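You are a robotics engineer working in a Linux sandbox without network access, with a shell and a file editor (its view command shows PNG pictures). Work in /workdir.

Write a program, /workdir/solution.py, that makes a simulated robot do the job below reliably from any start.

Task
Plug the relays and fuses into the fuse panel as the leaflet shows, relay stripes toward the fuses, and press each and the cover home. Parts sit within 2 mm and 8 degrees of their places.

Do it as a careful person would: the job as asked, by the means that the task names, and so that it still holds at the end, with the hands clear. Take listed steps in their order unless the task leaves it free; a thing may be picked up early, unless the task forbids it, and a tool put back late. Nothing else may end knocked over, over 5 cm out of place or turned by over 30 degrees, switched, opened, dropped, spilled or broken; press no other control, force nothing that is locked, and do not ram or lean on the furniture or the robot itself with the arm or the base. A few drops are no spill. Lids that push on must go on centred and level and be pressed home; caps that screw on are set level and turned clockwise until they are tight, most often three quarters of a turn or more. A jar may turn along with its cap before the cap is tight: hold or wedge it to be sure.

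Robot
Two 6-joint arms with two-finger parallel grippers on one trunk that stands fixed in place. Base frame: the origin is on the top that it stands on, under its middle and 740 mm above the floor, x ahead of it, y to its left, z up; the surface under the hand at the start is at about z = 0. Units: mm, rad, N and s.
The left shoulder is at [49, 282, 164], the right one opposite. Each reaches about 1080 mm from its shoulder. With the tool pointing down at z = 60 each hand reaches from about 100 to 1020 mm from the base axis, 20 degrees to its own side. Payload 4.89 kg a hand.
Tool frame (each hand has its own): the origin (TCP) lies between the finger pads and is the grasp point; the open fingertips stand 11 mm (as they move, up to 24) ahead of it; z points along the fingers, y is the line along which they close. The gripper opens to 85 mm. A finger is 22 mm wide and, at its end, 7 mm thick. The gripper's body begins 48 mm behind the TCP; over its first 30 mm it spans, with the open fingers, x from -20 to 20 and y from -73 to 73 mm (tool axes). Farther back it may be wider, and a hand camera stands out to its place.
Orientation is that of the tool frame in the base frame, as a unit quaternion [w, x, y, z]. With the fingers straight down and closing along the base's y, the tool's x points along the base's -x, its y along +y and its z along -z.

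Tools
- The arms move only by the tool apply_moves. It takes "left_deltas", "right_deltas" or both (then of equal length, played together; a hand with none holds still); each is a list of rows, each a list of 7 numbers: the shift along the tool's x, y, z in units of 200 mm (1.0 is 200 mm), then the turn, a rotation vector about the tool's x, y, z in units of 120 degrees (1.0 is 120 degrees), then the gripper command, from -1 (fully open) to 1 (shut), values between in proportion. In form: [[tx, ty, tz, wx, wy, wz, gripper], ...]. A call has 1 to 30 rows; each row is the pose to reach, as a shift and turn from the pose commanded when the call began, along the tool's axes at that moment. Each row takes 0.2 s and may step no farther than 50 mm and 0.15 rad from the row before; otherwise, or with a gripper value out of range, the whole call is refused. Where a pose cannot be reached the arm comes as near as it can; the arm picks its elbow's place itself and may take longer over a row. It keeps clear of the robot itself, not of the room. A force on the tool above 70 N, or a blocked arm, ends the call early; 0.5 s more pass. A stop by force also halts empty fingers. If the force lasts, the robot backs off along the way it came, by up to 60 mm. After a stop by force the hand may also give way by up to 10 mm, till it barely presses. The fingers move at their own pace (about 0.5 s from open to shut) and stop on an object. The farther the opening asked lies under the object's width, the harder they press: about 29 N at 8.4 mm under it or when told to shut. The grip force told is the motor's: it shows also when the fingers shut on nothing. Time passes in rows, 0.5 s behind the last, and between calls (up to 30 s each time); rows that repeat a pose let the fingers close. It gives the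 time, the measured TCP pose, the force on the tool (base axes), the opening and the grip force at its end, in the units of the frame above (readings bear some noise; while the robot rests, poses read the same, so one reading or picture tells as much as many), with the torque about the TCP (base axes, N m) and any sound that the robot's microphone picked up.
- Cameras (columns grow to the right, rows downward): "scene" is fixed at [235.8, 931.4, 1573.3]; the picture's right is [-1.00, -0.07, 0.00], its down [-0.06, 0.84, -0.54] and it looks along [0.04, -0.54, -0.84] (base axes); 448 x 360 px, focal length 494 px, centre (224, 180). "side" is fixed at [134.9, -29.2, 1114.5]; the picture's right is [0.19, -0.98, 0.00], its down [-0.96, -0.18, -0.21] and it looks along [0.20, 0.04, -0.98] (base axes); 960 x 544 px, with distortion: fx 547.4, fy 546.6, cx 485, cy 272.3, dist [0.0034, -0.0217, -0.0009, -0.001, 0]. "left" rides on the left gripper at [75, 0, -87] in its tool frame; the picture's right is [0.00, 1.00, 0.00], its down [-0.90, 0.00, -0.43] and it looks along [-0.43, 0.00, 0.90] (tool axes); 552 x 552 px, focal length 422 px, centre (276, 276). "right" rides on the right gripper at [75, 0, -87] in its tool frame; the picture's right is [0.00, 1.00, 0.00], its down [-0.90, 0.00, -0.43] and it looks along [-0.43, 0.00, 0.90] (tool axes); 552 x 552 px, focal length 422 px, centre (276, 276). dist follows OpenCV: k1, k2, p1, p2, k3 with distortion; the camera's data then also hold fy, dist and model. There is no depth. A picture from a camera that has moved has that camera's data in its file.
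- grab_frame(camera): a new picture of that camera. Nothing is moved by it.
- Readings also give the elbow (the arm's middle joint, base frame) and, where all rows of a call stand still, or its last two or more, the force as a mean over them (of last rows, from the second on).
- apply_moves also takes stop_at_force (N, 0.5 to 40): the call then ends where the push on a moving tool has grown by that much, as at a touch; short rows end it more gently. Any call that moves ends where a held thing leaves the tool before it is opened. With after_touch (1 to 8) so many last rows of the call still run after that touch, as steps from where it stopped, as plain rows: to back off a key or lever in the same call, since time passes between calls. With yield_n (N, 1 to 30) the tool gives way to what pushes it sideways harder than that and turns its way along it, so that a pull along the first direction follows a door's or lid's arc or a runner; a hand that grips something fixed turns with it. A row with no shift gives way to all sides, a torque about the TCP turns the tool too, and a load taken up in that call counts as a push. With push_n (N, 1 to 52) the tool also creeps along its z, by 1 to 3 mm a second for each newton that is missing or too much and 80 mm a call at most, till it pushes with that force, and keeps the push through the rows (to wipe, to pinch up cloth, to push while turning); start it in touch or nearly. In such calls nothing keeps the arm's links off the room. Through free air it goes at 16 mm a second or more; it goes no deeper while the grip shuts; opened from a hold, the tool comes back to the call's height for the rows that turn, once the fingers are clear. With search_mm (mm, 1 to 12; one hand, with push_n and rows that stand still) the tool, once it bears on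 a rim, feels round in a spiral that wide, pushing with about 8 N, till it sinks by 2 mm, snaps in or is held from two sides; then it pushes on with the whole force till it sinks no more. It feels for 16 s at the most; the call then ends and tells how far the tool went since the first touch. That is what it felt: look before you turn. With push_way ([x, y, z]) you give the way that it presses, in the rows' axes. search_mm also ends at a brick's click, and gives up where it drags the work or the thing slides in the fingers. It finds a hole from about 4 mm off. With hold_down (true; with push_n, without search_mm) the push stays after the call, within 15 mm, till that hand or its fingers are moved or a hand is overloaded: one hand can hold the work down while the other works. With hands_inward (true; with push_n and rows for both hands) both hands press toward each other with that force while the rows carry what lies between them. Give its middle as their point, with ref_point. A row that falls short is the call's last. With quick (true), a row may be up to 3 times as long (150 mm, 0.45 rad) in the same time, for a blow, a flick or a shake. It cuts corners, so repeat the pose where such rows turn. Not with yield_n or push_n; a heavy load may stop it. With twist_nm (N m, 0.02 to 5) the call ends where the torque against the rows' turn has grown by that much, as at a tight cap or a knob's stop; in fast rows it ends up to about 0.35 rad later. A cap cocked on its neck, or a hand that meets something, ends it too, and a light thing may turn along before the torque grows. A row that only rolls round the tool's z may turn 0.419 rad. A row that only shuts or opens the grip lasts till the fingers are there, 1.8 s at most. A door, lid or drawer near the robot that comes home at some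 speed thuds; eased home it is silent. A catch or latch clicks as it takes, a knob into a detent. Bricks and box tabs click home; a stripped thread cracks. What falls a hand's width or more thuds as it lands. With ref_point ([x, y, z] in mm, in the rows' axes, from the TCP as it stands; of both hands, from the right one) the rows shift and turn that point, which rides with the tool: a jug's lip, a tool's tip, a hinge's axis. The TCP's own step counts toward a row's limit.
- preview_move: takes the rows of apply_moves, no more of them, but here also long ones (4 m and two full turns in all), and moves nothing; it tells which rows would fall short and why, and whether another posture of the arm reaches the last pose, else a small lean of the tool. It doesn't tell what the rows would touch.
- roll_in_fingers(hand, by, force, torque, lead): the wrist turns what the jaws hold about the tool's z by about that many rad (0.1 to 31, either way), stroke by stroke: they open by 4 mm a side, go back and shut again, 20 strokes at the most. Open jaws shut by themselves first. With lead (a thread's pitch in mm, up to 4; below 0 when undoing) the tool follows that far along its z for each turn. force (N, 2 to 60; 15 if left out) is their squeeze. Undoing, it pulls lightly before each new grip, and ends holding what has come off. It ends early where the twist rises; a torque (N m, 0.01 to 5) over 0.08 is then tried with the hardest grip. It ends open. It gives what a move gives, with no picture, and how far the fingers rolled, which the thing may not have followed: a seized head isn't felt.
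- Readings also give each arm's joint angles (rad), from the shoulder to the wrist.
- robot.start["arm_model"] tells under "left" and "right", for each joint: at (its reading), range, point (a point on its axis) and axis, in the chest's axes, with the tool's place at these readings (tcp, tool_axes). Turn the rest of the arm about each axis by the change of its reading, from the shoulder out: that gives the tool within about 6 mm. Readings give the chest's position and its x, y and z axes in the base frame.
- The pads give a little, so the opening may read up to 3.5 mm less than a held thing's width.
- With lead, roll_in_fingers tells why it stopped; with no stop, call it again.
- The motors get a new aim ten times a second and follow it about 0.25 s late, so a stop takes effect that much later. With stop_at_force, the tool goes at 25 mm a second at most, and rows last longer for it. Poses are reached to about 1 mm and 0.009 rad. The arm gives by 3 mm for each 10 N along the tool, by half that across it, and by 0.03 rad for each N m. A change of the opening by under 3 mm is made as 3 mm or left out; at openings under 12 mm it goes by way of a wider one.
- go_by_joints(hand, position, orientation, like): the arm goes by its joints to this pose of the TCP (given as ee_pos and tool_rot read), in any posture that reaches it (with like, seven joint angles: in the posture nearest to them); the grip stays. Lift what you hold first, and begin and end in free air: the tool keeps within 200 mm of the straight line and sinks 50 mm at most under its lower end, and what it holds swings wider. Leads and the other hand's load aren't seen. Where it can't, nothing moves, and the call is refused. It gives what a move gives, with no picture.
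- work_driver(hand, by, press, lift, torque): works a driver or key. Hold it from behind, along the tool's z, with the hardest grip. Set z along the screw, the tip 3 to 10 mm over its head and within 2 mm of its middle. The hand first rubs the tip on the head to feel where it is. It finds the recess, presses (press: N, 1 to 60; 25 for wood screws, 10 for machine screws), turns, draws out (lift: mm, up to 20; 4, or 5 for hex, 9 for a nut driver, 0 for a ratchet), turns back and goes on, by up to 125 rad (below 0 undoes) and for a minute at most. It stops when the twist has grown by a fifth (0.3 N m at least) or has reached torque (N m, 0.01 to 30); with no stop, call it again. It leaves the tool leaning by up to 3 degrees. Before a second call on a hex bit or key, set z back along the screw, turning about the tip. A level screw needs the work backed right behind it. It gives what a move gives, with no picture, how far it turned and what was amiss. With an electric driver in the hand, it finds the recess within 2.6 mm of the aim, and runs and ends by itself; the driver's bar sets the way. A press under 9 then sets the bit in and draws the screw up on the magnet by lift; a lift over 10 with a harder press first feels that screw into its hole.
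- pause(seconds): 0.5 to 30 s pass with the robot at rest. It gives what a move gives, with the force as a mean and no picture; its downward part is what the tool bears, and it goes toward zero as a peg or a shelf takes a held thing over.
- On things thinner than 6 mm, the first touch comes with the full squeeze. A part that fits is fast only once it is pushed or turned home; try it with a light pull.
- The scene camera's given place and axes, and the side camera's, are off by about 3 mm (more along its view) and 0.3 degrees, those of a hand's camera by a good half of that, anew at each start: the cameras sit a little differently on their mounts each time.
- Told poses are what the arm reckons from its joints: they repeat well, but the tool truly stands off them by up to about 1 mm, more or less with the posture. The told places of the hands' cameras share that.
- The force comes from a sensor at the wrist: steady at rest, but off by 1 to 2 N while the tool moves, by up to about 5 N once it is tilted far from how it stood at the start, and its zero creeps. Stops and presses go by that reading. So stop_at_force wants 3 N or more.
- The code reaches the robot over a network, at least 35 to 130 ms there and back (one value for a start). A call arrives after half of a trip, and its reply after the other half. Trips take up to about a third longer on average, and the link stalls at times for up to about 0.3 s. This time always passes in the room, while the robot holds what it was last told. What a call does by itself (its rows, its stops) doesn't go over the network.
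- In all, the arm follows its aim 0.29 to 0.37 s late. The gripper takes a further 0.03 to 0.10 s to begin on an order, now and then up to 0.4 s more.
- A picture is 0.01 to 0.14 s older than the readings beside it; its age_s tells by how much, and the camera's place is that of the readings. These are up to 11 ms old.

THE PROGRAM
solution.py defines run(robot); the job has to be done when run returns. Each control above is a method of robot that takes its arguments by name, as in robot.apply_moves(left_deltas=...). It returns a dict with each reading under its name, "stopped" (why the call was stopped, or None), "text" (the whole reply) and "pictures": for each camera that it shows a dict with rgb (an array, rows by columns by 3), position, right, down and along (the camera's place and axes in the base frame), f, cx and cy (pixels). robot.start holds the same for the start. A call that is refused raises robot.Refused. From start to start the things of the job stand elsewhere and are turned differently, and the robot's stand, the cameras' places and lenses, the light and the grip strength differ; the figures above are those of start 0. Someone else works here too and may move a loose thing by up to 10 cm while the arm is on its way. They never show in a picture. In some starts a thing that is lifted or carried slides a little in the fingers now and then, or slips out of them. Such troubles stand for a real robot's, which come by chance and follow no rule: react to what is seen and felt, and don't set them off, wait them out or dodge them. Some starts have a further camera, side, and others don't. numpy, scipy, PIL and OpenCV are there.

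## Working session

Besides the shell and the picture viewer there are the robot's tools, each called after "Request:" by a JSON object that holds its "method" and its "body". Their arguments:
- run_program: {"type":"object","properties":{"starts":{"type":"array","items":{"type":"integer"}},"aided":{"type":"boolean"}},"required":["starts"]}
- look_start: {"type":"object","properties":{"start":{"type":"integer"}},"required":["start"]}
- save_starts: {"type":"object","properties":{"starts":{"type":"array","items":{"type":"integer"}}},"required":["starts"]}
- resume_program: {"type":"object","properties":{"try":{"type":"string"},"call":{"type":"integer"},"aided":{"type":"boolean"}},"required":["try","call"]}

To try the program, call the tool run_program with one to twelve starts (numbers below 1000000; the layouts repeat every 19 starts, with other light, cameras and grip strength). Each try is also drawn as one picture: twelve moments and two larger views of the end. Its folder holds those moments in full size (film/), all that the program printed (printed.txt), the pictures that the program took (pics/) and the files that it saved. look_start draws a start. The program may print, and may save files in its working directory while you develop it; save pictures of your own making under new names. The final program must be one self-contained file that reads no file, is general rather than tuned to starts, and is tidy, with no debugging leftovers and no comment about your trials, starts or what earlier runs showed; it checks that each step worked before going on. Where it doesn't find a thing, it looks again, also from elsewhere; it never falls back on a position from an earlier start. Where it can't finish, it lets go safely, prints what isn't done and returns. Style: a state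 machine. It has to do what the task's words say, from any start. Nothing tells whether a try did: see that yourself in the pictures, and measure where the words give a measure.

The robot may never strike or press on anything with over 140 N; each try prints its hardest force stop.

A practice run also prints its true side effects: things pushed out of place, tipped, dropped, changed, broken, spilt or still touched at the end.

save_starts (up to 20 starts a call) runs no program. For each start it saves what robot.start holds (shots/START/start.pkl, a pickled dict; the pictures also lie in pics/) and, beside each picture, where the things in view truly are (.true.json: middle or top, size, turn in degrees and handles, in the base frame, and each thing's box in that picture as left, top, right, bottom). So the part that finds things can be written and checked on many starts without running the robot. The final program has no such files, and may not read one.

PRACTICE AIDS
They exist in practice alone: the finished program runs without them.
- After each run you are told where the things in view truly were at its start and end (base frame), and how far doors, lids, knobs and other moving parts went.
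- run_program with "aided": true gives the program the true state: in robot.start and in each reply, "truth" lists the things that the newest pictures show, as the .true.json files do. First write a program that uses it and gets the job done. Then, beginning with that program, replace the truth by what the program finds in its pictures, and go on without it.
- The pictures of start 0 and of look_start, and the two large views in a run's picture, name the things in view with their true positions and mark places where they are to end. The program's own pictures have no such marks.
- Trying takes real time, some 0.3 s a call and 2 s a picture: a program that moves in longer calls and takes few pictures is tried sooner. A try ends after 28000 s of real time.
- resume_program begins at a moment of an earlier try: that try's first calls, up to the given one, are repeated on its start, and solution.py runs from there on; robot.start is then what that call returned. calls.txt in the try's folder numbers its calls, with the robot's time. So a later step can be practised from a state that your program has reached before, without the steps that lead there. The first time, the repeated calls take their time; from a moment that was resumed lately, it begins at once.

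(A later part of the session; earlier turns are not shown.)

Request:
{"method": "run_program", "body": {"starts": [248,249,250,251,252,253,254,255,256,257,258,259], "aided": true}}

```text
start 248: the program ran to its end; ended at 1953 s after 864 calls; force stops 0; side effects: none; picture: runs/044_start248/film.png
truly, at the start (base frame, mm): black relay middle [207.0, 418.0, 14.0], turned -123.0 degrees; blue relay middle [286.0, 143.0, 14.0], turned 81.0 degrees; black relay middle [231.0, 472.0, 14.0], turned 30.0 degrees; white relay middle [356.0, 355.0, 14.0], turned -75.0 degrees; blue relay middle [484.0, 424.0, 14.0], turned 12.0 degrees; green fuse middle [231.0, 118.0, 4.0], turned 175.0 degrees; yellow fuse middle [517.0, -25.0, 4.0], turned -106.0 degrees; red fuse middle [180.0, -243.0, 4.0], turned -134.0 degrees; green fuse middle [226.0, -46.0, 4.0], turned -102.0 degrees; orange fuse middle [410.0, -398.0, 4.0], turned 171.0 degrees; blue fuse middle [234.0, 5.0, 4.0], turned -90.0 degrees; yellow fuse middle [531.0, -108.0, 4.0], turned -160.0 degrees; orange fuse middle [220.0, -380.0, 4.0], turned 7.0 degrees; fuse cover middle [514.0, 129.0, 14.0], turned -99.0 degrees; fuse block middle [370.0, -235.0, 11.0], turned -90.0 degrees; leaflet middle [678.0, 1.0, 133.0], turned -89.0 degrees
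truly, at the end (base frame, mm): black relay middle [404.0, 136.0, 34.0], turned -90.0 degrees; blue relay middle [404.0, -56.0, 34.0], turned -90.0 degrees; black relay middle [404.0, 40.0, 34.0], turned -90.0 degrees; white relay middle [404.0, -8.0, 34.0], turned -90.0 degrees; blue relay middle [404.0, 88.0, 34.0], turned -90.0 degrees; green fuse middle [340.0, 54.0, 31.0], turned -90.0 degrees; yellow fuse middle [340.0, -27.0, 31.0], turned 90.0 degrees; red fuse middle [340.0, 81.0, 31.0], turned -90.0 degrees; green fuse middle [340.0, 135.0, 31.0], turned -90.0 degrees; orange fuse middle [340.0, 27.0, 31.0], turned -90.0 degrees; blue fuse middle [340.0, 0.0, 31.0], turned -90.0 degrees; yellow fuse middle [340.0, 108.0, 31.0], turned -90.0 degrees; orange fuse middle [340.0, -55.0, 31.0], turned -90.0 degrees; fuse cover middle [340.0, 40.0, 40.0], turned -90.0 degrees
All parts and the cover are pressed home.
S lDlSlFlip lDlip lip lDlFlip lip lFlip lip lip lip lip lFlip lip lip C liP  t1952 r1421 m576

start 249: the program ran to its end; ended at 1700 s after 890 calls; force stops 0; side effects: none; picture: runs/044_start249/film.png
truly, at the start (base frame, mm): black relay middle [202.0, 181.0, 14.0], turned -100.0 degrees; blue relay middle [358.0, 373.0, 14.0], turned -22.0 degrees; black relay middle [438.0, 160.0, 14.0], turned 114.0 degrees; white relay middle [228.0, 110.0, 14.0], turned -29.0 degrees; blue relay middle [290.0, 105.0, 14.0], turned 38.0 degrees; green fuse middle [445.0, -381.0, 4.0], turned 137.0 degrees; yellow fuse middle [199.0, -289.0, 4.0], turned -90.0 degrees; red fuse middle [481.0, -310.0, 4.0], turned 85.0 degrees; green fuse middle [209.0, -183.0, 4.0], turned -3.0 degrees; orange fuse middle [134.0, -91.0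, 4.0], turned 99.0 degrees; blue fuse middle [193.0, -409.0, 4.0], turned -23.0 degrees; yellow fuse middle [431.0, -291.0, 4.0], turned -170.0 degrees; orange fuse middle [403.0, -116.0, 4.0], turned -24.0 degrees; fuse cover middle [477.0, -77.0, 14.0], turned 100.0 degrees; leaflet middle [642.0, 8.0, 133.0], turned -90.0 degrees; fuse block middle [320.0, -335.0, 11.0], turned -90.0 degrees
truly, at the end (base frame, mm): black relay middle [354.0, -60.0, 34.0], turned -90.0 degrees; blue relay middle [354.0, -12.0, 34.0], turned -90.0 degrees; black relay middle [354.0, 36.0, 34.0], turned -90.0 degrees; white relay middle [354.0, -108.0, 34.0], turned -90.0 degrees; blue relay middle [354.0, -156.0, 34.0], turned -89.0 degrees; green fuse middle [290.0, 35.0, 31.0], turned 90.0 degrees; yellow fuse middle [290.0, 8.0, 31.0], turned -90.0 degrees; red fuse middle [290.0, -19.0, 31.0], turned -90.0 degrees; green fuse middle [290.0, -46.0, 31.0], turned 90.0 degrees; orange fuse middle [290.0, -154.0, 31.0], turned 90.0 degrees; blue fuse middle [290.0, -100.0, 31.0], turned 90.0 degrees; yellow fuse middle [290.0, -127.0, 31.0], turned 90.0 degrees; orange fuse middle [290.0, -73.0, 31.0], turned -90.0 degrees; fuse cover middle [290.0, -60.0, 40.0], turned -90.0 degrees
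All parts and the cover are pressed home.
S lip lip lip lFlip lFlip lip lip lip lFlip lDlFlip lFlip lip lDlFlFlip C liP  t1700 r1061 m506

start 250: the program ran to its end; ended at 2569 s after 1296 calls; force stops 0; side effects: none; picture: runs/044_start250/film.png
truly, at the start (base frame, mm): black relay middle [203.0, 181.0, 14.0], turned -166.0 degrees; blue relay middle [214.0, -8.0, 14.0], turned -39.0 degrees; black relay middle [217.0, 103.0, 14.0], turned -93.0 degrees; white relay middle [378.0, 315.0, 14.0], turned 151.0 degrees; blue relay middle [352.0, 35.0, 19.0], turned 6.0 degrees; green fuse middle [196.0, -100.0, 4.0], turned -175.0 degrees; yellow fuse middle [214.0, -275.0, 4.0], turned -165.0 degrees; red fuse middle [434.0, -407.0, 4.0], turned 9.0 degrees; green fuse middle [175.0, -363.0, 4.0], turned 138.0 degrees; orange fuse middle [461.0, -319.0, 4.0], turned -19.0 degrees; blue fuse middle [496.0, -398.0, 4.0], turned -47.0 degrees; yellow fuse middle [383.0, -260.0, 4.0], turned -34.0 degrees; orange fuse middle [500.0, -179.0, 4.0], turned -28.0 degrees; fuse cover middle [449.0, -21.0, 14.0], turned 99.0 degrees; leaflet middle [639.0, -110.0, 133.0], turned -90.0 degrees; relay block middle [320.0, 175.0, 11.0], turned -90.0 degrees
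truly, at the end (base frame, mm): black relay middle [354.0, -14.0, 34.0], turned -90.0 degrees; blue relay middle [354.0, -62.0, 34.0], turned -90.0 degrees; black relay middle [354.0, -110.0, 34.0], turned -90.0 degrees; white relay middle [354.0, -158.0, 34.0], turned -90.0 degrees; blue relay middle [354.0, -206.0, 34.0], turned -90.0 degrees; green fuse middle [290.0, -97.0, 31.0], turned 90.0 degrees; yellow fuse middle [290.0, -178.0, 31.0], turned 90.0 degrees; red fuse middle [290.0, -70.0, 31.0], turned 90.0 degrees; green fuse middle [290.0, -16.0, 31.0], turned 90.0 degrees; orange fuse middle [290.0, -124.0, 31.0], turned 90.0 degrees; blue fuse middle [290.0, -151.0, 31.0], turned 90.0 degrees; yellow fuse middle [290.0, -43.0, 31.0], turned 90.0 degrees; orange fuse middle [290.0, -204.0, 31.0], turned 90.0 degrees; fuse cover middle [290.0, -110.0, 40.0], turned -90.0 degrees
All parts and the cover are pressed home.
S lFlip lip lip lFlFlip lFlip lFlip llip lDliFlip lip lFlFlFlFlip lFlip lFlFlip lFlip C liFliP KFliP  t2569 r1502 m525

start 251: the program did not end by itself; ended at 509 s after 251 calls; force stops 0; side effects: none; picture: runs/044_start251/film.png
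truly, at the start (base frame, mm): black relay middle [185.0, 358.0, 14.0], turned -3.0 degrees; blue relay middle [166.0, -3.0, 14.0], turned -4.0 degrees; black relay middle [361.0, 240.0, 14.0], turned 128.0 degrees; white relay middle [212.0, 99.0, 14.0], turned 105.0 degrees; blue relay middle [177.0, 307.0, 14.0], turned 98.0 degrees; green fuse middle [177.0, -277.0, 4.0], turned 136.0 degrees; yellow fuse middle [527.0, -327.0, 4.0], turned -130.0 degrees; red fuse middle [327.0, -503.0, 4.0], turned -147.0 degrees; green fuse middle [183.0, -454.0, 4.0], turned 64.0 degrees; orange fuse middle [368.0, -101.0, 4.0], turned -64.0 degrees; blue fuse middle [437.0, -267.0, 4.0], turned 75.0 degrees; yellow fuse middle [458.0, -413.0, 4.0], turned 81.0 degrees; orange fuse middle [373.0, -286.0, 4.0], turned -32.0 degrees; fuse cover middle [400.0, 62.0, 14.0], turned 80.0 degrees; leaflet middle [590.0, -49.0, 133.0], turned -92.0 degrees; relay block middle [270.0, 225.0, 11.0], turned -90.0 degrees
truly, at the end (base frame, mm): black relay middle [304.0, -60.0, 34.0], turned -90.0 degrees; blue relay middle [304.0, -12.0, 34.0], turned -90.0 degrees; black relay middle [304.0, 36.0, 34.0], turned -90.0 degrees; white relay middle [212.0, 99.0, 14.0], turned 105.0 degrees; blue relay middle [152.0, -85.0, 14.0], turned -120.0 degrees; green fuse middle [177.0, -277.0, 4.0], turned 136.0 degrees; yellow fuse middle [527.0, -327.0, 4.0], turned -130.0 degrees; red fuse middle [327.0, -503.0, 4.0], turned -147.0 degrees; green fuse middle [183.0, -454.0, 4.0], turned 64.0 degrees; orange fuse middle [368.0, -101.0, 4.0], turned -64.0 degrees; blue fuse middle [437.0, -267.0, 4.0], turned 75.0 degrees; yellow fuse middle [458.0, -413.0, 4.0], turned 81.0 degrees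; orange fuse middle [373.0, -286.0, 4.0], turned -32.0 degrees; fuse cover middle [400.0, 62.0, 14.0], turned 80.0 degrees; fuse block middle [270.0, -335.0, 11.0], turned -90.0 degrees; relay block middle [270.0, 225.0, 11.0], turned -90.0 degrees

start 252: the program did not end by itself; ended at 179 s after 91 calls; force stops 0; side effects: none; picture: runs/044_start252/film.png
truly, at the start (base frame, mm): black relay middle [305.0, 187.0, 14.0], turned 75.0 degrees; blue relay middle [257.0, 45.0, 14.0], turned -153.0 degrees; black relay middle [107.0, 226.0, 14.0], turned 171.0 degrees; white relay middle [94.0, 170.0, 14.0], turned -20.0 degrees; blue relay middle [217.0, 291.0, 14.0], turned -134.0 degrees; green fuse middle [282.0, -530.0, 4.0], turned -178.0 degrees; yellow fuse middle [267.0, -266.0, 4.0], turned 83.0 degrees; red fuse middle [67.0, -71.0, 4.0], turned -138.0 degrees; orange fuse middle [331.0, -378.0, 4.0], turned 5.0 degrees; blue fuse middle [381.0, -308.0, 4.0], turned 22.0 degrees; yellow fuse middle [305.0, -46.0, 4.0], turned 171.0 degrees; orange fuse middle [394.0, -459.0, 4.0], turned 161.0 degrees; fuse cover middle [355.0, -110.0, 14.0], turned -90.0 degrees; leaflet middle [539.0, -110.0, 133.0], turned -90.0 degrees; fuse block middle [220.0, -385.0, 11.0], turned -90.0 degrees; relay block middle [220.0, 175.0, 11.0], turned -90.0 degrees
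truly, at the end (base frame, mm): black relay middle [305.0, 187.0, 14.0], turned 75.0 degrees; blue relay middle [257.0, 45.0, 14.0], turned -153.0 degrees; black relay middle [107.0, 226.0, 14.0], turned 171.0 degrees; white relay middle [94.0, 170.0, 14.0], turned -20.0 degrees; blue relay middle [217.0, 291.0, 14.0], turned -134.0 degrees; green fuse middle [282.0, -530.0, 4.0], turned -178.0 degrees; yellow fuse middle [267.0, -266.0, 4.0], turned 83.0 degrees; red fuse middle [67.0, -71.0, 4.0], turned -138.0 degrees; green fuse middle [69.0, -239.0, 4.0], turned 139.0 degrees; orange fuse middle [331.0, -378.0, 4.0], turned 5.0 degrees; blue fuse middle [381.0, -308.0, 4.0], turned 22.0 degrees; yellow fuse middle [305.0, -46.0, 4.0], turned 171.0 degrees; orange fuse middle [394.0, -459.0, 4.0], turned 161.0 degrees; fuse cover middle [355.0, -110.0, 14.0], turned -90.0 degrees; relay block middle [220.0, 175.0, 11.0], turned -90.0 degrees

start 253: the program ran to its end; ended at 2827 s after 1260 calls; force stops 0; side effects: none; picture: runs/044_start253/film.png
truly, at the start (base frame, mm): black relay middle [401.0, -82.0, 14.0], turned -108.0 degrees; blue relay middle [302.0, 164.0, 14.0], turned 78.0 degrees; black relay middle [145.0, 53.0, 14.0], turned -9.0 degrees; white relay middle [330.0, 287.0, 14.0], turned -8.0 degrees; blue relay middle [137.0, 149.0, 14.0], turned -5.0 degrees; green fuse middle [378.0, -337.0, 4.0], turned -71.0 degrees; yellow fuse middle [345.0, -487.0, 4.0], turned -102.0 degrees; red fuse middle [313.0, -390.0, 4.0], turned 177.0 degrees; green fuse middle [321.0, -290.0, 4.0], turned 146.0 degrees; orange fuse middle [76.0, -265.0, 4.0], turned -6.0 degrees; blue fuse middle [390.0, -198.0, 4.0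], turned -97.0 degrees; yellow fuse middle [132.0, -216.0, 4.0], turned 57.0 degrees; orange fuse middle [387.0, -269.0, 4.0], turned 61.0 degrees; fuse cover middle [332.0, -9.0, 14.0], turned 94.0 degrees; leaflet middle [539.0, -110.0, 133.0], turned -90.0 degrees; relay block middle [220.0, 175.0, 11.0], turned -90.0 degrees
truly, at the end (base frame, mm): black relay middle [254.0, -14.0, 34.0], turned -90.0 degrees; blue relay middle [254.0, -62.0, 34.0], turned -90.0 degrees; black relay middle [254.0, -110.0, 34.0], turned -90.0 degrees; white relay middle [254.0, -158.0, 34.0], turned -90.0 degrees; blue relay middle [254.0, -206.0, 34.0], turned -90.0 degrees; green fuse middle [190.0, -96.0, 31.0], turned 90.0 degrees; yellow fuse middle [190.0, -177.0, 31.0], turned 90.0 degrees; red fuse middle [190.0, -69.0, 31.0], turned 90.0 degrees; green fuse middle [190.0, -15.0, 31.0], turned 90.0 degrees; orange fuse middle [190.0, -123.0, 31.0], turned 90.0 degrees; blue fuse middle [190.0, -150.0, 31.0], turned 90.0 degrees; yellow fuse middle [190.0, -42.0, 31.0], turned -90.0 degrees; orange fuse middle [190.0, -204.0, 31.0], turned 90.0 degrees; fuse cover middle [190.0, -110.0, 40.0], turned -90.0 degrees
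All parts and the cover are pressed home.
S lFlip lFlSKDlDlFlSKlip lip lSKlFlip lip lFlip lip lFlip lip lDlFlip lFlip lip lip C lFliP  t2827 r1866 m790

start 254: the program ran to its end; ended at 1601 s after 874 calls; force stops 0; side effects: none; picture: runs/044_start254/film.png
truly, at the start (base frame, mm): black relay middle [265.0, -67.0, 14.0], turned -142.0 degrees; blue relay middle [419.0, 98.0, 14.0], turned -103.0 degrees; black relay middle [506.0, 184.0, 14.0], turned -166.0 degrees; white relay middle [322.0, 114.0, 14.0], turned -174.0 degrees; blue relay middle [259.0, 263.0, 14.0], turned 17.0 degrees; green fuse middle [278.0, -392.0, 4.0], turned 127.0 degrees; yellow fuse middle [184.0, -102.0, 4.0], turned 104.0 degrees; red fuse middle [181.0, -255.0, 4.0], turned 32.0 degrees; green fuse middle [204.0, -33.0, 4.0], turned -53.0 degrees; orange fuse middle [234.0, -175.0, 4.0], turned -74.0 degrees; blue fuse middle [473.0, -384.0, 4.0], turned 33.0 degrees; yellow fuse middle [470.0, -246.0, 4.0], turned 41.0 degrees; orange fuse middle [462.0, -97.0, 4.0], turned 92.0 degrees; fuse cover middle [539.0, -313.0, 14.0], turned 88.0 degrees; relay block middle [432.0, 256.0, 11.0], turned -101.0 degrees; leaflet middle [689.0, -33.0, 133.0], turned -92.0 degrees
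truly, at the end (base frame, mm): black relay middle [404.0, -60.0, 34.0], turned -90.0 degrees; blue relay middle [404.0, -156.0, 34.0], turned -89.0 degrees; black relay middle [405.0, 36.0, 35.0], turned -90.0 degrees; white relay middle [404.0, -108.0, 34.0], turned -90.0 degrees; blue relay middle [404.0, -12.0, 34.0], turned -90.0 degrees; green fuse middle [340.0, 35.0, 31.0], turned 90.0 degrees; yellow fuse middle [340.0, -127.0, 31.0], turned 90.0 degrees; red fuse middle [340.0, -19.0, 31.0], turned 90.0 degrees; green fuse middle [340.0, -46.0, 31.0], turned 90.0 degrees; orange fuse middle [340.0, -73.0, 31.0], turned -90.0 degrees; blue fuse middle [340.0, -100.0, 31.0], turned 90.0 degrees; yellow fuse middle [340.0, 8.0, 31.0], turned 90.0 degrees; orange fuse middle [340.0, -154.0, 31.0], turned -90.0 degrees; fuse cover middle [340.0, -60.0, 40.0], turned -90.0 degrees
All parts and the cover are pressed home.
S lFlip lFlip lip lFlip lllip lip lip lDllDlFlip lip lip lDlFlip lFlip lFlip C liP  t1601 r1106 m559

start 255: the program ran to its end; ended at 3042 s after 1351 calls; force stops 0; side effects: none; picture: runs/044_start255/film.png
truly, at the start (base frame, mm): black relay middle [186.0, 370.0, 14.0], turned 26.0 degrees; blue relay middle [337.0, 95.0, 14.0], turned -36.0 degrees; black relay middle [104.0, 314.0, 14.0], turned -117.0 degrees; white relay middle [91.0, -22.0, 14.0], turned 46.0 degrees; blue relay middle [353.0, 208.0, 14.0], turned -60.0 degrees; green fuse middle [378.0, -366.0, 4.0], turned -122.0 degrees; yellow fuse middle [218.0, -234.0, 4.0], turned -85.0 degrees; red fuse middle [65.0, -297.0, 4.0], turned -57.0 degrees; green fuse middle [395.0, -258.0, 4.0], turned 79.0 degrees; orange fuse middle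 [86.0, -193.0, 4.0], turned 38.0 degrees; blue fuse middle [234.0, -513.0, 4.0], turned -34.0 degrees; yellow fuse middle [316.0, -304.0, 4.0], turned -59.0 degrees; orange fuse middle [299.0, -145.0, 4.0], turned -102.0 degrees; fuse cover middle [370.0, -63.0, 14.0], turned 84.0 degrees; leaflet middle [539.0, -60.0, 133.0], turned -90.0 degrees
truly, at the end (base frame, mm): black relay middle [254.0, 36.0, 34.0], turned -90.0 degrees; blue relay middle [254.0, -156.0, 34.0], turned -90.0 degrees; black relay middle [254.0, -60.0, 34.0], turned -90.0 degrees; white relay middle [254.0, -108.0, 34.0], turned -90.0 degrees; blue relay middle [254.0, -12.0, 34.0], turned -90.0 degrees; green fuse middle [190.0, 34.0, 31.0], turned -90.0 degrees; yellow fuse middle [190.0, -127.0, 31.0], turned 90.0 degrees; red fuse middle [190.0, -20.0, 31.0], turned -90.0 degrees; green fuse middle [190.0, -47.0, 31.0], turned 90.0 degrees; orange fuse middle [190.0, -74.0, 31.0], turned 90.0 degrees; blue fuse middle [190.0, -100.0, 31.0], turned -90.0 degrees; yellow fuse middle [190.0, 7.0, 31.0], turned 90.0 degrees; orange fuse middle [190.0, -155.0, 31.0], turned 90.0 degrees; fuse cover middle [190.0, -60.0, 40.0], turned -90.0 degrees
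All parts and the cover are pressed home.
S lip lFlFlSKlip lip lFlip lFlFlip lFlip lFlip lFlSlDlFlip lip lFlip lDlip lFlip lFlSlFlip C liFliP  t3042 r1875 m630

start 256: the program ran to its end; ended at 1554 s after 810 calls; force stops 0; side effects: none; picture: runs/044_start256/film.png
truly, at the start (base frame, mm): black relay middle [254.0, 46.0, 14.0], turned -164.0 degrees; blue relay middle [475.0, 262.0, 14.0], turned -60.0 degrees; black relay middle [512.0, 353.0, 14.0], turned 120.0 degrees; white relay middle [390.0, 358.0, 14.0], turned -27.0 degrees; blue relay middle [270.0, 163.0, 14.0], turned 65.0 degrees; green fuse middle [497.0, -22.0, 4.0], turned 83.0 degrees; yellow fuse middle [514.0, -94.0, 4.0], turned -140.0 degrees; red fuse middle [464.0, -357.0, 4.0], turned 10.0 degrees; green fuse middle [600.0, -95.0, 4.0], turned 42.0 degrees; orange fuse middle [378.0, -378.0, 4.0], turned 151.0 degrees; blue fuse middle [523.0, -234.0, 4.0], turned 154.0 degrees; yellow fuse middle [188.0, -211.0, 4.0], turned -34.0 degrees; orange fuse middle [538.0, -169.0, 4.0], turned -150.0 degrees; fuse cover middle [139.0, -40.0, 14.0], turned 106.0 degrees; leaflet middle [663.0, 161.0, 133.0], turned -91.0 degrees; fuse block middle [370.0, -235.0, 11.0], turned -90.0 degrees
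truly, at the end (base frame, mm): black relay middle [404.0, 136.0, 34.0], turned -90.0 degrees; blue relay middle [404.0, 88.0, 34.0], turned -89.0 degrees; black relay middle [404.0, 40.0, 34.0], turned -90.0 degrees; white relay middle [404.0, -8.0, 34.0], turned -89.0 degrees; blue relay middle [404.0, -56.0, 34.0], turned -90.0 degrees; green fuse middle [340.0, 54.0, 31.0], turned 90.0 degrees; yellow fuse middle [340.0, -27.0, 31.0], turned -90.0 degrees; red fuse middle [340.0, 81.0, 31.0], turned 90.0 degrees; green fuse middle [340.0, 135.0, 31.0], turned -90.0 degrees; orange fuse middle [340.0, 27.0, 31.0], turned -90.0 degrees; blue fuse middle [340.0, 0.0, 31.0], turned 90.0 degrees; yellow fuse middle [340.0, 108.0, 31.0], turned -90.0 degrees; orange fuse middle [340.0, -54.0, 31.0], turned -90.0 degrees; fuse cover middle [340.0, 40.0, 40.0], turned -90.0 degrees
All parts and the cover are pressed home.
S lFlip lip lip lip lip lFlip lFlip lip lip lip lFlip lFlip lFlip C liP  t1554 r1020 m486

start 257: the program ran to its end; ended at 1699 s after 880 calls; force stops 0; side effects: none; picture: runs/044_start257/film.png
truly, at the start (base frame, mm): black relay middle [486.0, 313.0, 14.0], turned -37.0 degrees; blue relay middle [271.0, 291.0, 14.0], turned 151.0 degrees; black relay middle [406.0, 224.0, 14.0], turned 131.0 degrees; white relay middle [262.0, 376.0, 14.0], turned -168.0 degrees; blue relay middle [283.0, 439.0, 14.0], turned -133.0 degrees; green fuse middle [260.0, -215.0, 4.0], turned 163.0 degrees; yellow fuse middle [486.0, -178.0, 4.0], turned 137.0 degrees; red fuse middle [199.0, -23.0, 4.0], turned -7.0 degrees; green fuse middle [518.0, -318.0, 4.0], turned -13.0 degrees; orange fuse middle [349.0, -108.0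, 8.0], turned -117.0 degrees; blue fuse middle [555.0, -167.0, 4.0], turned -147.0 degrees; yellow fuse middle [447.0, -118.0, 4.0], turned 141.0 degrees; orange fuse middle [544.0, -376.0, 4.0], turned 162.0 degrees; fuse cover middle [522.0, 74.0, 14.0], turned 76.0 degrees; leaflet middle [692.0, 2.0, 133.0], turned -89.0 degrees; fuse block middle [370.0, -235.0, 11.0], turned -90.0 degrees
truly, at the end (base frame, mm): black relay middle [404.0, 40.0, 34.0], turned -90.0 degrees; blue relay middle [404.0, -56.0, 34.0], turned -90.0 degrees; black relay middle [404.0, 136.0, 34.0], turned -90.0 degrees; white relay middle [404.0, -8.0, 34.0], turned -90.0 degrees; blue relay middle [404.0, 88.0, 34.0], turned -90.0 degrees; green fuse middle [340.0, 53.0, 31.0], turned 90.0 degrees; yellow fuse middle [340.0, 107.0, 31.0], turned -90.0 degrees; red fuse middle [340.0, 80.0, 31.0], turned -90.0 degrees; green fuse middle [340.0, 134.0, 31.0], turned -90.0 degrees; orange fuse middle [340.0, -55.0, 31.0], turned -90.0 degrees; blue fuse middle [340.0, -1.0, 31.0], turned 90.0 degrees; yellow fuse middle [340.0, -27.0, 31.0], turned -90.0 degrees; orange fuse middle [340.0, 26.0, 31.0], turned -90.0 degrees; fuse cover middle [340.0, 40.0, 40.0], turned -90.0 degrees
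All parts and the cover are pressed home.
S lFlip lip lFlip llFlip lFlip lip lip lip lip lip lFlip lFlip lFlip C liP iP  t1699 r1051 m402

start 258: the program ran to its end; ended at 1696 s after 897 calls; force stops 0; side effects: none; picture: runs/044_start258/film.png
truly, at the start (base frame, mm): black relay middle [248.0, 279.0, 14.0], turned 33.0 degrees; blue relay middle [426.0, 383.0, 14.0], turned 17.0 degrees; black relay middle [457.0, 90.0, 14.0], turned 140.0 degrees; white relay middle [242.0, 370.0, 14.0], turned 174.0 degrees; blue relay middle [497.0, 382.0, 14.0], turned -120.0 degrees; green fuse middle [542.0, -60.0, 4.0], turned -176.0 degrees; yellow fuse middle [253.0, -102.0, 4.0], turned 56.0 degrees; red fuse middle [465.0, -214.0, 4.0], turned 119.0 degrees; green fuse middle [215.0, 14.0, 4.0], turned 131.0 degrees; orange fuse middle [236.0, -162.0, 4.0], turned 44.0 degrees; blue fuse middle [630.0, -240.0, 4.0], turned 43.0 degrees; yellow fuse middle [470.0, -253.0, 4.0], turned 144.0 degrees; orange fuse middle [239.0, -317.0, 4.0], turned 25.0 degrees; fuse cover middle [537.0, 206.0, 14.0], turned 82.0 degrees; relay block middle [387.0, 278.0, 11.0], turned -89.0 degrees; fuse block middle [370.0, -235.0, 11.0], turned -90.0 degrees
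truly, at the end (base frame, mm): black relay middle [404.0, 40.0, 34.0], turned -90.0 degrees; blue relay middle [404.0, 88.0, 34.0], turned -90.0 degrees; black relay middle [404.0, 136.0, 34.0], turned -90.0 degrees; white relay middle [404.0, -8.0, 34.0], turned -91.0 degrees; blue relay middle [404.0, -56.0, 34.0], turned -90.0 degrees; green fuse middle [340.0, 134.0, 31.0], turned -90.0 degrees; yellow fuse middle [340.0, -27.0, 31.0], turned -90.0 degrees; red fuse middle [340.0, 81.0, 31.0], turned -90.0 degrees; green fuse middle [340.0, 54.0, 31.0], turned -90.0 degrees; orange fuse middle [340.0, -54.0, 31.0], turned -90.0 degrees; blue fuse middle [340.0, -1.0, 31.0], turned -90.0 degrees; yellow fuse middle [340.0, 108.0, 31.0], turned -90.0 degrees; orange fuse middle [340.0, 27.0, 31.0], turned -90.0 degrees; fuse cover middle [340.0, 40.0, 40.0], turned -90.0 degrees
All parts and the cover are pressed home.
S lFlFlip lip lDlip lip lFlip lip lFlip lFlip lip lFlip lFlip lFlip lip C liP  t1696 r1145 m527

start 259: the program ran to its end; ended at 2304 s after 1032 calls; force stops 0; side effects: none; picture: runs/044_start259/film.png
truly, at the start (base frame, mm): black relay middle [209.0, 154.0, 14.0], turned -179.0 degrees; blue relay middle [291.0, 403.0, 14.0], turned -76.0 degrees; black relay middle [361.0, 207.0, 14.0], turned 105.0 degrees; white relay middle [120.0, 258.0, 14.0], turned 159.0 degrees; blue relay middle [109.0, 144.0, 14.0], turned -34.0 degrees; green fuse middle [345.0, -69.0, 4.0], turned -92.0 degrees; yellow fuse middle [283.0, -169.0, 4.0], turned -94.0 degrees; red fuse middle [-11.0, -193.0, 4.0], turned 72.0 degrees; green fuse middle [88.0, -144.0, 4.0], turned 13.0 degrees; orange fuse middle [339.0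, -144.0, 4.0], turned 68.0 degrees; blue fuse middle [70.0, -297.0, 4.0], turned 150.0 degrees; yellow fuse middle [361.0, 18.0, 4.0], turned 125.0 degrees; orange fuse middle [220.0, -428.0, 4.0], turned 61.0 degrees; fuse cover middle [366.0, -350.0, 14.0], turned 112.0 degrees; leaflet middle [542.0, -26.0, 133.0], turned -90.0 degrees; fuse block middle [220.0, -285.0, 11.0], turned -90.0 degrees
truly, at the end (base frame, mm): black relay middle [254.0, 86.0, 34.0], turned -90.0 degrees; blue relay middle [254.0, 38.0, 34.0], turned -90.0 degrees; black relay middle [254.0, -10.0, 34.0], turned -90.0 degrees; white relay middle [254.0, -58.0, 34.0], turned -90.0 degrees; blue relay middle [254.0, -106.0, 34.0], turned -90.0 degrees; green fuse middle [190.0, 85.0, 31.0], turned -90.0 degrees; yellow fuse middle [190.0, 58.0, 31.0], turned -90.0 degrees; red fuse middle [190.0, 31.0, 31.0], turned 90.0 degrees; green fuse middle [190.0, 4.0, 31.0], turned -90.0 degrees; orange fuse middle [190.0, -23.0, 31.0], turned -90.0 degrees; blue fuse middle [190.0, -50.0, 31.0], turned 90.0 degrees; yellow fuse middle [190.0, -77.0, 31.0], turned 90.0 degrees; orange fuse middle [190.0, -104.0, 31.0], turned 90.0 degrees; fuse cover middle [190.0, -10.0, 40.0], turned -90.0 degrees
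All parts and the cover are pressed home.
S lFlllip lFlip lip lFlip lFlFlip lFlip lip lip lFlip lFlip llFlFlip lFlip lDlDlFlip C liP  t2304 r1507 m577
```

```bash
cd /workdir; sed -n 1,152p src/c_body.py; cat dev/fake.py
```

```text
# --------------------------------------------------------------------------------------
# The robot's body: kinematics and room to move
# --------------------------------------------------------------------------------------

UPPER_ARM, FOREARM, WRIST_SIDEWAYS, WRIST_AHEAD, WRIST_TO_TCP = 425.0, 392.2, 133.3, 99.7, 242.0
FINGERS_DOWN = np.diag([-1.0, 1.0, -1.0, 1.0])
CAMERA_PITCH = 25.5 * DEG
CAMERA_ON_TOOL = shift((75, 0, -87)) @ turn(Y, -CAMERA_PITCH) @ turn(Z, 90 * DEG)
WIDE_OPEN = 85.0
PAD_HALF_WIDTH = 11.0
# Distance behind the fingertip, and the finger's thickness and half width there.
FINGER_PROFILE = [(0, 7.5, 11), (3, 8.5, 11), (6, 10, 11), (12, 12.5, 11), (19, 15, 11),
                  (26, 18.5, 11), (36, 25, 14), (47, 33, 19)]
POST = [Box.spanning((-44, -44, 0), (44, 44, 70)), Box.spanning((-95, -34, 60), (38, 34, 110)),
        Box.spanning((-20, -25, 84), (77, 25, 114)), Box.spanning((-500, -25, 100), (25, 25, 1200))]
# Joint angles that keep an idle arm high and its shoulder turned one of three ways.
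PARKINGS = [np.array([swing, -0.15, 1.2, 1.05, math.pi / 2, 0.0]) for swing in (-0.6, -1.4, 0.15)]


def fingertip(gap):
    """How far the fingertips stand ahead of the TCP at this opening."""
    return math.sqrt(57.5 ** 2 - (gap / 2 - 5.7) ** 2) - 33.7


def finger_points(gap):
    rows = [(across * half, side * (gap / 2 + depth), fingertip(gap) - back)
            for back, thickness, half in FINGER_PROFILE for depth in (0, thickness)
            for across in (-1, -0.5, 0, 0.5, 1) for side in (-1, 1)
            if (back < (30 if depth else 10) or across in (-1, 0, 1)) and (depth or back < 40)]
    return np.array(rows)


def hand_spheres(gap):
    """The gripper behind its fingers as spheres (x, y, z, radius) in the tool's frame."""
    rows = [(0, y, -62, 22) for y in (-54, -27, 0, 27, 54)]
    rows += [(0, side * (gap / 2 + 15), -40, 19) for side in (-1, 1)]
    rows += [(0, 0, z, 40) for z in (-100, -125, -150)]
    rows += [(50, 0, -112, 18)] + [(x, y, -98, 21) for x in (72, 90) for y in (-10, 10)]
    rows += [(-45, y, z, 13) for y in (-10, 10) for z in (-88, -108)]
    return np.array(rows, float)


def sphere_gaps(a, b):
    """The least gap between two sets of spheres, for each entry of the stack."""
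    first, second = a[..., :3], b[..., :3]
    squares = (dot(first, first)[..., :, None] + dot(second, second)[..., None, :]
               - 2 * first @ np.swapaxes(second, -1, -2))
    return (np.sqrt(np.maximum(squares, 0)) - a[..., :, None, 3] - b[..., None, :, 3]).min(axis=(-2, -1))


class Chain:
    """The six joints of one arm."""

    def __init__(self, name, start):
        model = start["arm_model"][name]
        self.side = 1.0 if name == "left" else -1.0
        self.base = np.array(start["chest position"]) + model["point"][0]
        self.limits = np.delete(np.array(model["range"]), 2, axis=0)

    def links(self, q):
        """The elbow, the wrist's root, the sideways axis, the wrist's axis and the tool's pose."""
        swing = turn(Z, -self.side * q[..., 0])
        ahead, sideways = swing[..., :3, 0], -self.side * swing[..., :3, 1]
        slopes = np.cumsum(q[..., 1:3], axis=-1)[..., None]
        limbs = np.sin(slopes) * ahead[..., None, :] + np.cos(slopes) * Z
        elbow = self.base + UPPER_ARM * limbs[..., 0, :]
        root = elbow + FOREARM * limbs[..., 1, :]
        wrist = swing @ turn(Y, q[..., 1] + q[..., 2] - q[..., 3])
        tool = (wrist @ turn(X, self.side * (q[..., 4] - math.pi / 2))
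                @ turn(Z, self.side * q[..., 5]) @ FINGERS_DOWN)
        tool[..., :3, 3] = (root + WRIST_SIDEWAYS * sideways + WRIST_AHEAD * wrist[..., :3, 0]
                            + WRIST_TO_TCP * tool[..., :3, 2])
        return elbow, root, sideways, wrist[..., :3, 0], tool

    def tool(self, q):
        return self.links(q)[-1]

    def solve(self, tool):
        """Joint angles for tool poses, and whether each is within comfortable reach."""
        along = tool[..., :3, 2]
        centre = origin_of(tool) - WRIST_TO_TCP * along - self.base
        radius = length(centre[..., :2])
        yaw = heading(centre) + self.side * np.arcsin(np.minimum(WRIST_SIDEWAYS / radius, 1))
        swing = turn(Z, yaw)
        ahead, left = swing[..., :3, 0], swing[..., :3, 1]
        axis = unit(np.cross(along, left))
        pitch = np.arctan2(-axis[..., 2], dot(axis, ahead))
        root = centre - WRIST_AHEAD * axis
        out, up = dot(root, ahead), root[..., 2]
        cosine = (out ** 2 + up ** 2 - UPPER_ARM ** 2 - FOREARM ** 2) / (2 * UPPER_ARM * FOREARM)
        bend = np.arccos(np.clip(cosine, -1, 1))
        lean = np.arctan2(out, up) - np.arctan2(FOREARM * np.sin(bend), UPPER_ARM + FOREARM * np.cos(bend))
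        tip = np.arccos(np.clip(-self.side * dot(along, left), -1, 1))
        rest = inverse(swing @ turn(Y, pitch) @ turn(X, self.side * (tip - math.pi / 2))) @ tool @ FINGERS_DOWN
        q = np.stack([-self.side * yaw, lean, bend, lean + bend - pitch, tip,
                      self.side * heading(rest[..., :3, 0])], axis=-1)
        inside = (q > self.limits[:, 0] + 0.06) & (q < self.limits[:, 1] - 0.06)
        return q, inside.all(axis=-1) & (radius > 175) & (np.abs(bend - 1.55) < 1.2) & (np.sin(tip) > 0.3)

    def foot(self):
        return np.array([(*self.base[:2], z, r) for z, r in ((20, 78), (100, 63), (180, 63))])

    def spheres(self, q, gap):
        """The shoulder with the upper arm, the forearm, the wrist and the hand, as spheres."""
        elbow, root, sideways, axis, tool = self.links(q)
        base = np.broadcast_to(self.base, elbow.shape)
        corner = root + WRIST_SIDEWAYS * sideways
        centre, along = corner + WRIST_AHEAD * axis, tool[..., :3, 2]

        def rod(start, end, count, radius):
            centres = np.moveaxis(np.linspace(start, end, count), 0, -2)
            return np.concatenate([centres, np.full(centres.shape[:-1] + (1,), radius)], axis=-1)

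        upper = [rod(base + 90 * sideways, base + 155 * sideways, 2, 64),
                 rod(base + 138 * sideways, elbow + 138 * sideways, 8, 57)]
        fore = [rod(elbow + 15 * sideways, elbow + 155 * sideways, 3, 64),
                rod(elbow, root + 26 * unit(root - elbow), 8, 46)]
        wrist = [rod(root - 28 * sideways, corner, 5, 46), rod(corner - 32 * axis, centre, 4, 47),
                 rod(centre - 28 * along, centre + 70 * along, 3, 46)]
        hand = hand_spheres(gap)
        radii = np.broadcast_to(hand[:, 3:], elbow.shape[:-1] + hand[:, 3:].shape)
        hand = [placed(tool, hand[:, :3]), radii]
        return [np.concatenate(group, axis=-2) for group in (upper, fore, wrist)] + [np.concatenate(hand, -1)]

    def whole(self, q, gap):
        """All that moves, fingers included, as one set of spheres."""
        tool = self.tool(q)
        tips = placed(tool, grid([0], (-gap / 2 - 8, gap / 2 + 8), (-15, 10)))
        tips = np.concatenate([tips, np.full(tips.shape[:-1] + (1,), 18.0)], axis=-1)
        return np.concatenate(self.spheres(q, gap) + [tips], axis=-2)


@dataclass
class Room:
    """What an arm has to keep clear of: boxes, and the other arm in one of some postures."""
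    boxes: list
    postures: list
    self_margin: float

    HAND_MARGIN, ARM_MARGIN = 2.0, 10.0

    def clearance(self, chain, tools, gap, load=None, on_table=False):
        """The room to spare at each tool pose, far below zero where it is out of reach.

        The load is given as points in the tool's frame. With on_table, the fingers and the
        load may come right down to the table.
        """
        q, reached = chain.solve(tools)
        spare = np.full(reached.shape, -1000.0)
        if not reached.any():
            return spare
        q, tools = q[reached], tools[reached]
exec(open('/workdir/dev/lib.py').read())
class FakeRobot:
    def __init__(s,start): s.start=start
def world(s):
    D=dataset(s); old=pickle.load(open(f'/workdir/work/things{s}.pkl','rb'))
    panel=[t for t in old if t.kind=='panel'][0]
    things=[thing_of(t) for t in D['truth']]+[panel]
    things=[t for t in things if abs(t.centre[1])<600]
    for k in ('relay block','fuse block','leaflet'):
        if not any(t.kind==k for t in things): things+=[t for t in old if t.kind==k]
    for t in things: t.facing_known=True
    job=Job(FakeRobot(D['start'])); lf=[t for t in things if t.kind=='leaflet'][0]
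    job.rig.things=things; job.fixed=[panel,lf]; job.panels={a:panel.pose for a in job.rig.arms}
    job.rig.keep_out=[WALL.moved(lf.pose)]+[b.moved(panel.pose) for b in NEXT_TABLES]
    return job
def simulate(job,most=6,routes=True):
    out=[]
    for n in range(most):
        t0=time.time(); job.tries=n+1; WAY.clear(); st=job.plan(); m=job.move; dt=time.time()-t0
        if st is not State.APPROACH: return out+['NONE'],False
        tool=job.part.pose@m.grasp; tag=('i' if m.plugs_in else 'F' if m.opening else 'D')+m.arm.name[0]+'%.0f'%(np.arccos(min(1,-tool[2,2]))/DEG)+('' if WAY['m']==55 else '/%d'%WAY['m'])
        if m.opening and not m.plugs_in and m.goal[2,2]>0.9: tag+='up'
        if routes:
            arm=m.arm; ok=False
            for op,margin,q in itertools.product((85,m.opening),SELF_MARGINS,PARKINGS):
                arm.aim=arm.chain.tool(PARKINGS[0]); arm.opening=op; arm.reply=dict(arm.reply); arm.reply[arm.name+'_finger_gap']=op
                if job.rig.route(arm,raised(tool,HOVER),q,margin) is not None: ok=True; break
            if not ok: out.append(tag+'!go'); job.failures.append((arm,tool)); continue
            if m.opening:
                arm.aim=raised(tool,HOVER); arm.opening=0; arm.reply=dict(arm.reply); arm.reply[arm.name+'_finger_gap']=28
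                al=job.rig.things; job.rig.things=job.others; load=placed(inverse(m.grasp),outline_points(job.part.kind)); path=None
                for margin,q in itertools.product(SELF_MARGINS,PARKINGS):
                    path=job.rig.route(arm,raised(m.goal@m.grasp,HOVER),q,margin,load)
                    if path is not None: break
                job.rig.things=al; arm.reply[arm.name+'_finger_gap']=85
                if path is None: out.append(tag+'!carry'); job.failures.append((arm,m.goal@m.grasp)); continue
                if path[:,2,3].max()>150: tag+='^%d'%path[:,2,3].max()
        out.append(tag+('(%.0fs)'%dt if dt>15 else ''))
        if m.plugs_in: job.part.pose=m.goal; return out,True
        job.part.pose=m.goal if m.opening else between(job.part.pose,m.goal,0.9)
        if not m.opening and job.part.kind=='fuse' and abs(job.part.pose[2,1])<0.3:
            c=job.part.centre; job.part.pose=at_rest('fuse',LYING['fuse'],*c[:2],heading(job.part.pose[:3,1])+np.pi/2,floor_under(c,job.others))
    return out,False
WAY={}
_room=Rig.room
def _r(s,arm,margin,*a,**k):
    if a: WAY['m']=margin
    return _room(s,arm,margin,*a,**k)
Rig.room=_r
```

```bash
cd /workdir; cat src/a_geometry.py
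```

```text
"""Plugs the relays and fuses into the fuse panel, presses each home and fits the cover.

Lengths are in mm, angles in rad, forces in N. Poses are 4 x 4 matrices in the base frame;
most helpers also take stacks of them.
"""
import enum
import itertools
import math
from dataclasses import dataclass

import cv2
import numpy as np
from scipy import ndimage
from scipy.optimize import least_squares
from scipy.spatial.transform import Rotation

# --------------------------------------------------------------------------------------
# Geometry
# --------------------------------------------------------------------------------------

X, Y, Z = np.eye(3)
DEG = math.pi / 180
CORNERS = np.array(list(itertools.product((-1.0, 1.0), repeat=3)))


def length(v):
    return np.linalg.norm(v, axis=-1)


def unit(v):
    return v / np.maximum(length(v), 1e-9)[..., None]


def dot(a, b):
    return np.sum(a * b, axis=-1)


def pose_of(axes=np.eye(3), origin=(0.0, 0.0, 0.0)):
    axes, origin = np.asarray(axes, float), np.asarray(origin, float)
    pose = np.zeros(np.broadcast_shapes(axes.shape[:-2], origin.shape[:-1]) + (4, 4))
    pose[..., :3, :3], pose[..., :3, 3], pose[..., 3, 3] = axes, origin, 1.0
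    return pose


def shift(offset):
    return pose_of(origin=offset)


def turn(axis, angle=1.0):
    """The turn about an axis through the origin, by the angle times the axis' length."""
    vector = np.asarray(angle, float)[..., None] * axis
    axes = Rotation.from_rotvec(vector.reshape(-1, 3)).as_matrix()
    return pose_of(axes.reshape(vector.shape + (3,)))


def turn_vector(pose):
    axes = pose[..., :3, :3]
    return Rotation.from_matrix(axes.reshape(-1, 3, 3)).as_rotvec().reshape(axes.shape[:-1])


def frame(x, z, origin=(0.0, 0.0, 0.0)):
    x, z = np.broadcast_arrays(x, z)
    return pose_of(np.stack([x, np.cross(z, x), z], axis=-1), origin)


def inverse(pose):
    axes = np.swapaxes(pose[..., :3, :3], -1, -2)
    return pose_of(axes, -(axes @ pose[..., :3, 3:])[..., 0])


def placed(pose, points):
    """Points (n, 3) given in a frame, as seen from outside it."""
    return points @ np.swapaxes(pose[..., :3, :3], -1, -2) + pose[..., None, :3, 3]


def origin_of(pose):
    return pose[..., :3, 3]


def raised(pose, height):
    return shift(np.asarray(height, float)[..., None] * Z) @ pose


def upright(x, y, yaw, z=0.0):
    return shift(np.stack(np.broadcast_arrays(x, y, z), axis=-1)) @ turn(Z, yaw)


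def heading(v):
    return np.arctan2(v[..., 1], v[..., 0])


def between(start, goal, shares):
    """Poses on the straight way from start to goal."""
    shares = np.asarray(shares, float)
    poses = start @ turn(turn_vector(inverse(start) @ goal), shares)
    poses[..., :3, 3] = origin_of(start) + shares[..., None] * (origin_of(goal) - origin_of(start))
    return poses


def apart(a, b):
    """The distance and the angle between two poses."""
    step = inverse(a) @ b
    return length(origin_of(step)), length(turn_vector(step))


def nudged(pose, twist):
    """The pose after a small shift and turn (six numbers) in its own axes."""
    twist = np.asarray(twist, float)
    return pose @ shift(twist[..., :3]) @ turn(twist[..., 3:])


def grid(*ranges):
    return np.array(list(itertools.product(*ranges)), float)


@dataclass
class Box:
    pose: np.ndarray
    half: np.ndarray

    @classmethod
    def spanning(cls, low, high):
        low, high = np.array(low, float), np.array(high, float)
        return cls(shift((low + high) / 2), (high - low) / 2)

    def moved(self, pose):
        return Box(pose @ self.pose, self.half)

    def corners(self):
        return placed(self.pose, CORNERS * self.half)

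    def distance(self, points):
        """How far points lie outside the box; below zero inside it."""
        excess = np.abs((points - origin_of(self.pose)) @ self.pose[:3, :3]) - self.half
        return length(np.maximum(excess, 0)) + np.minimum(excess.max(axis=-1), 0)
```

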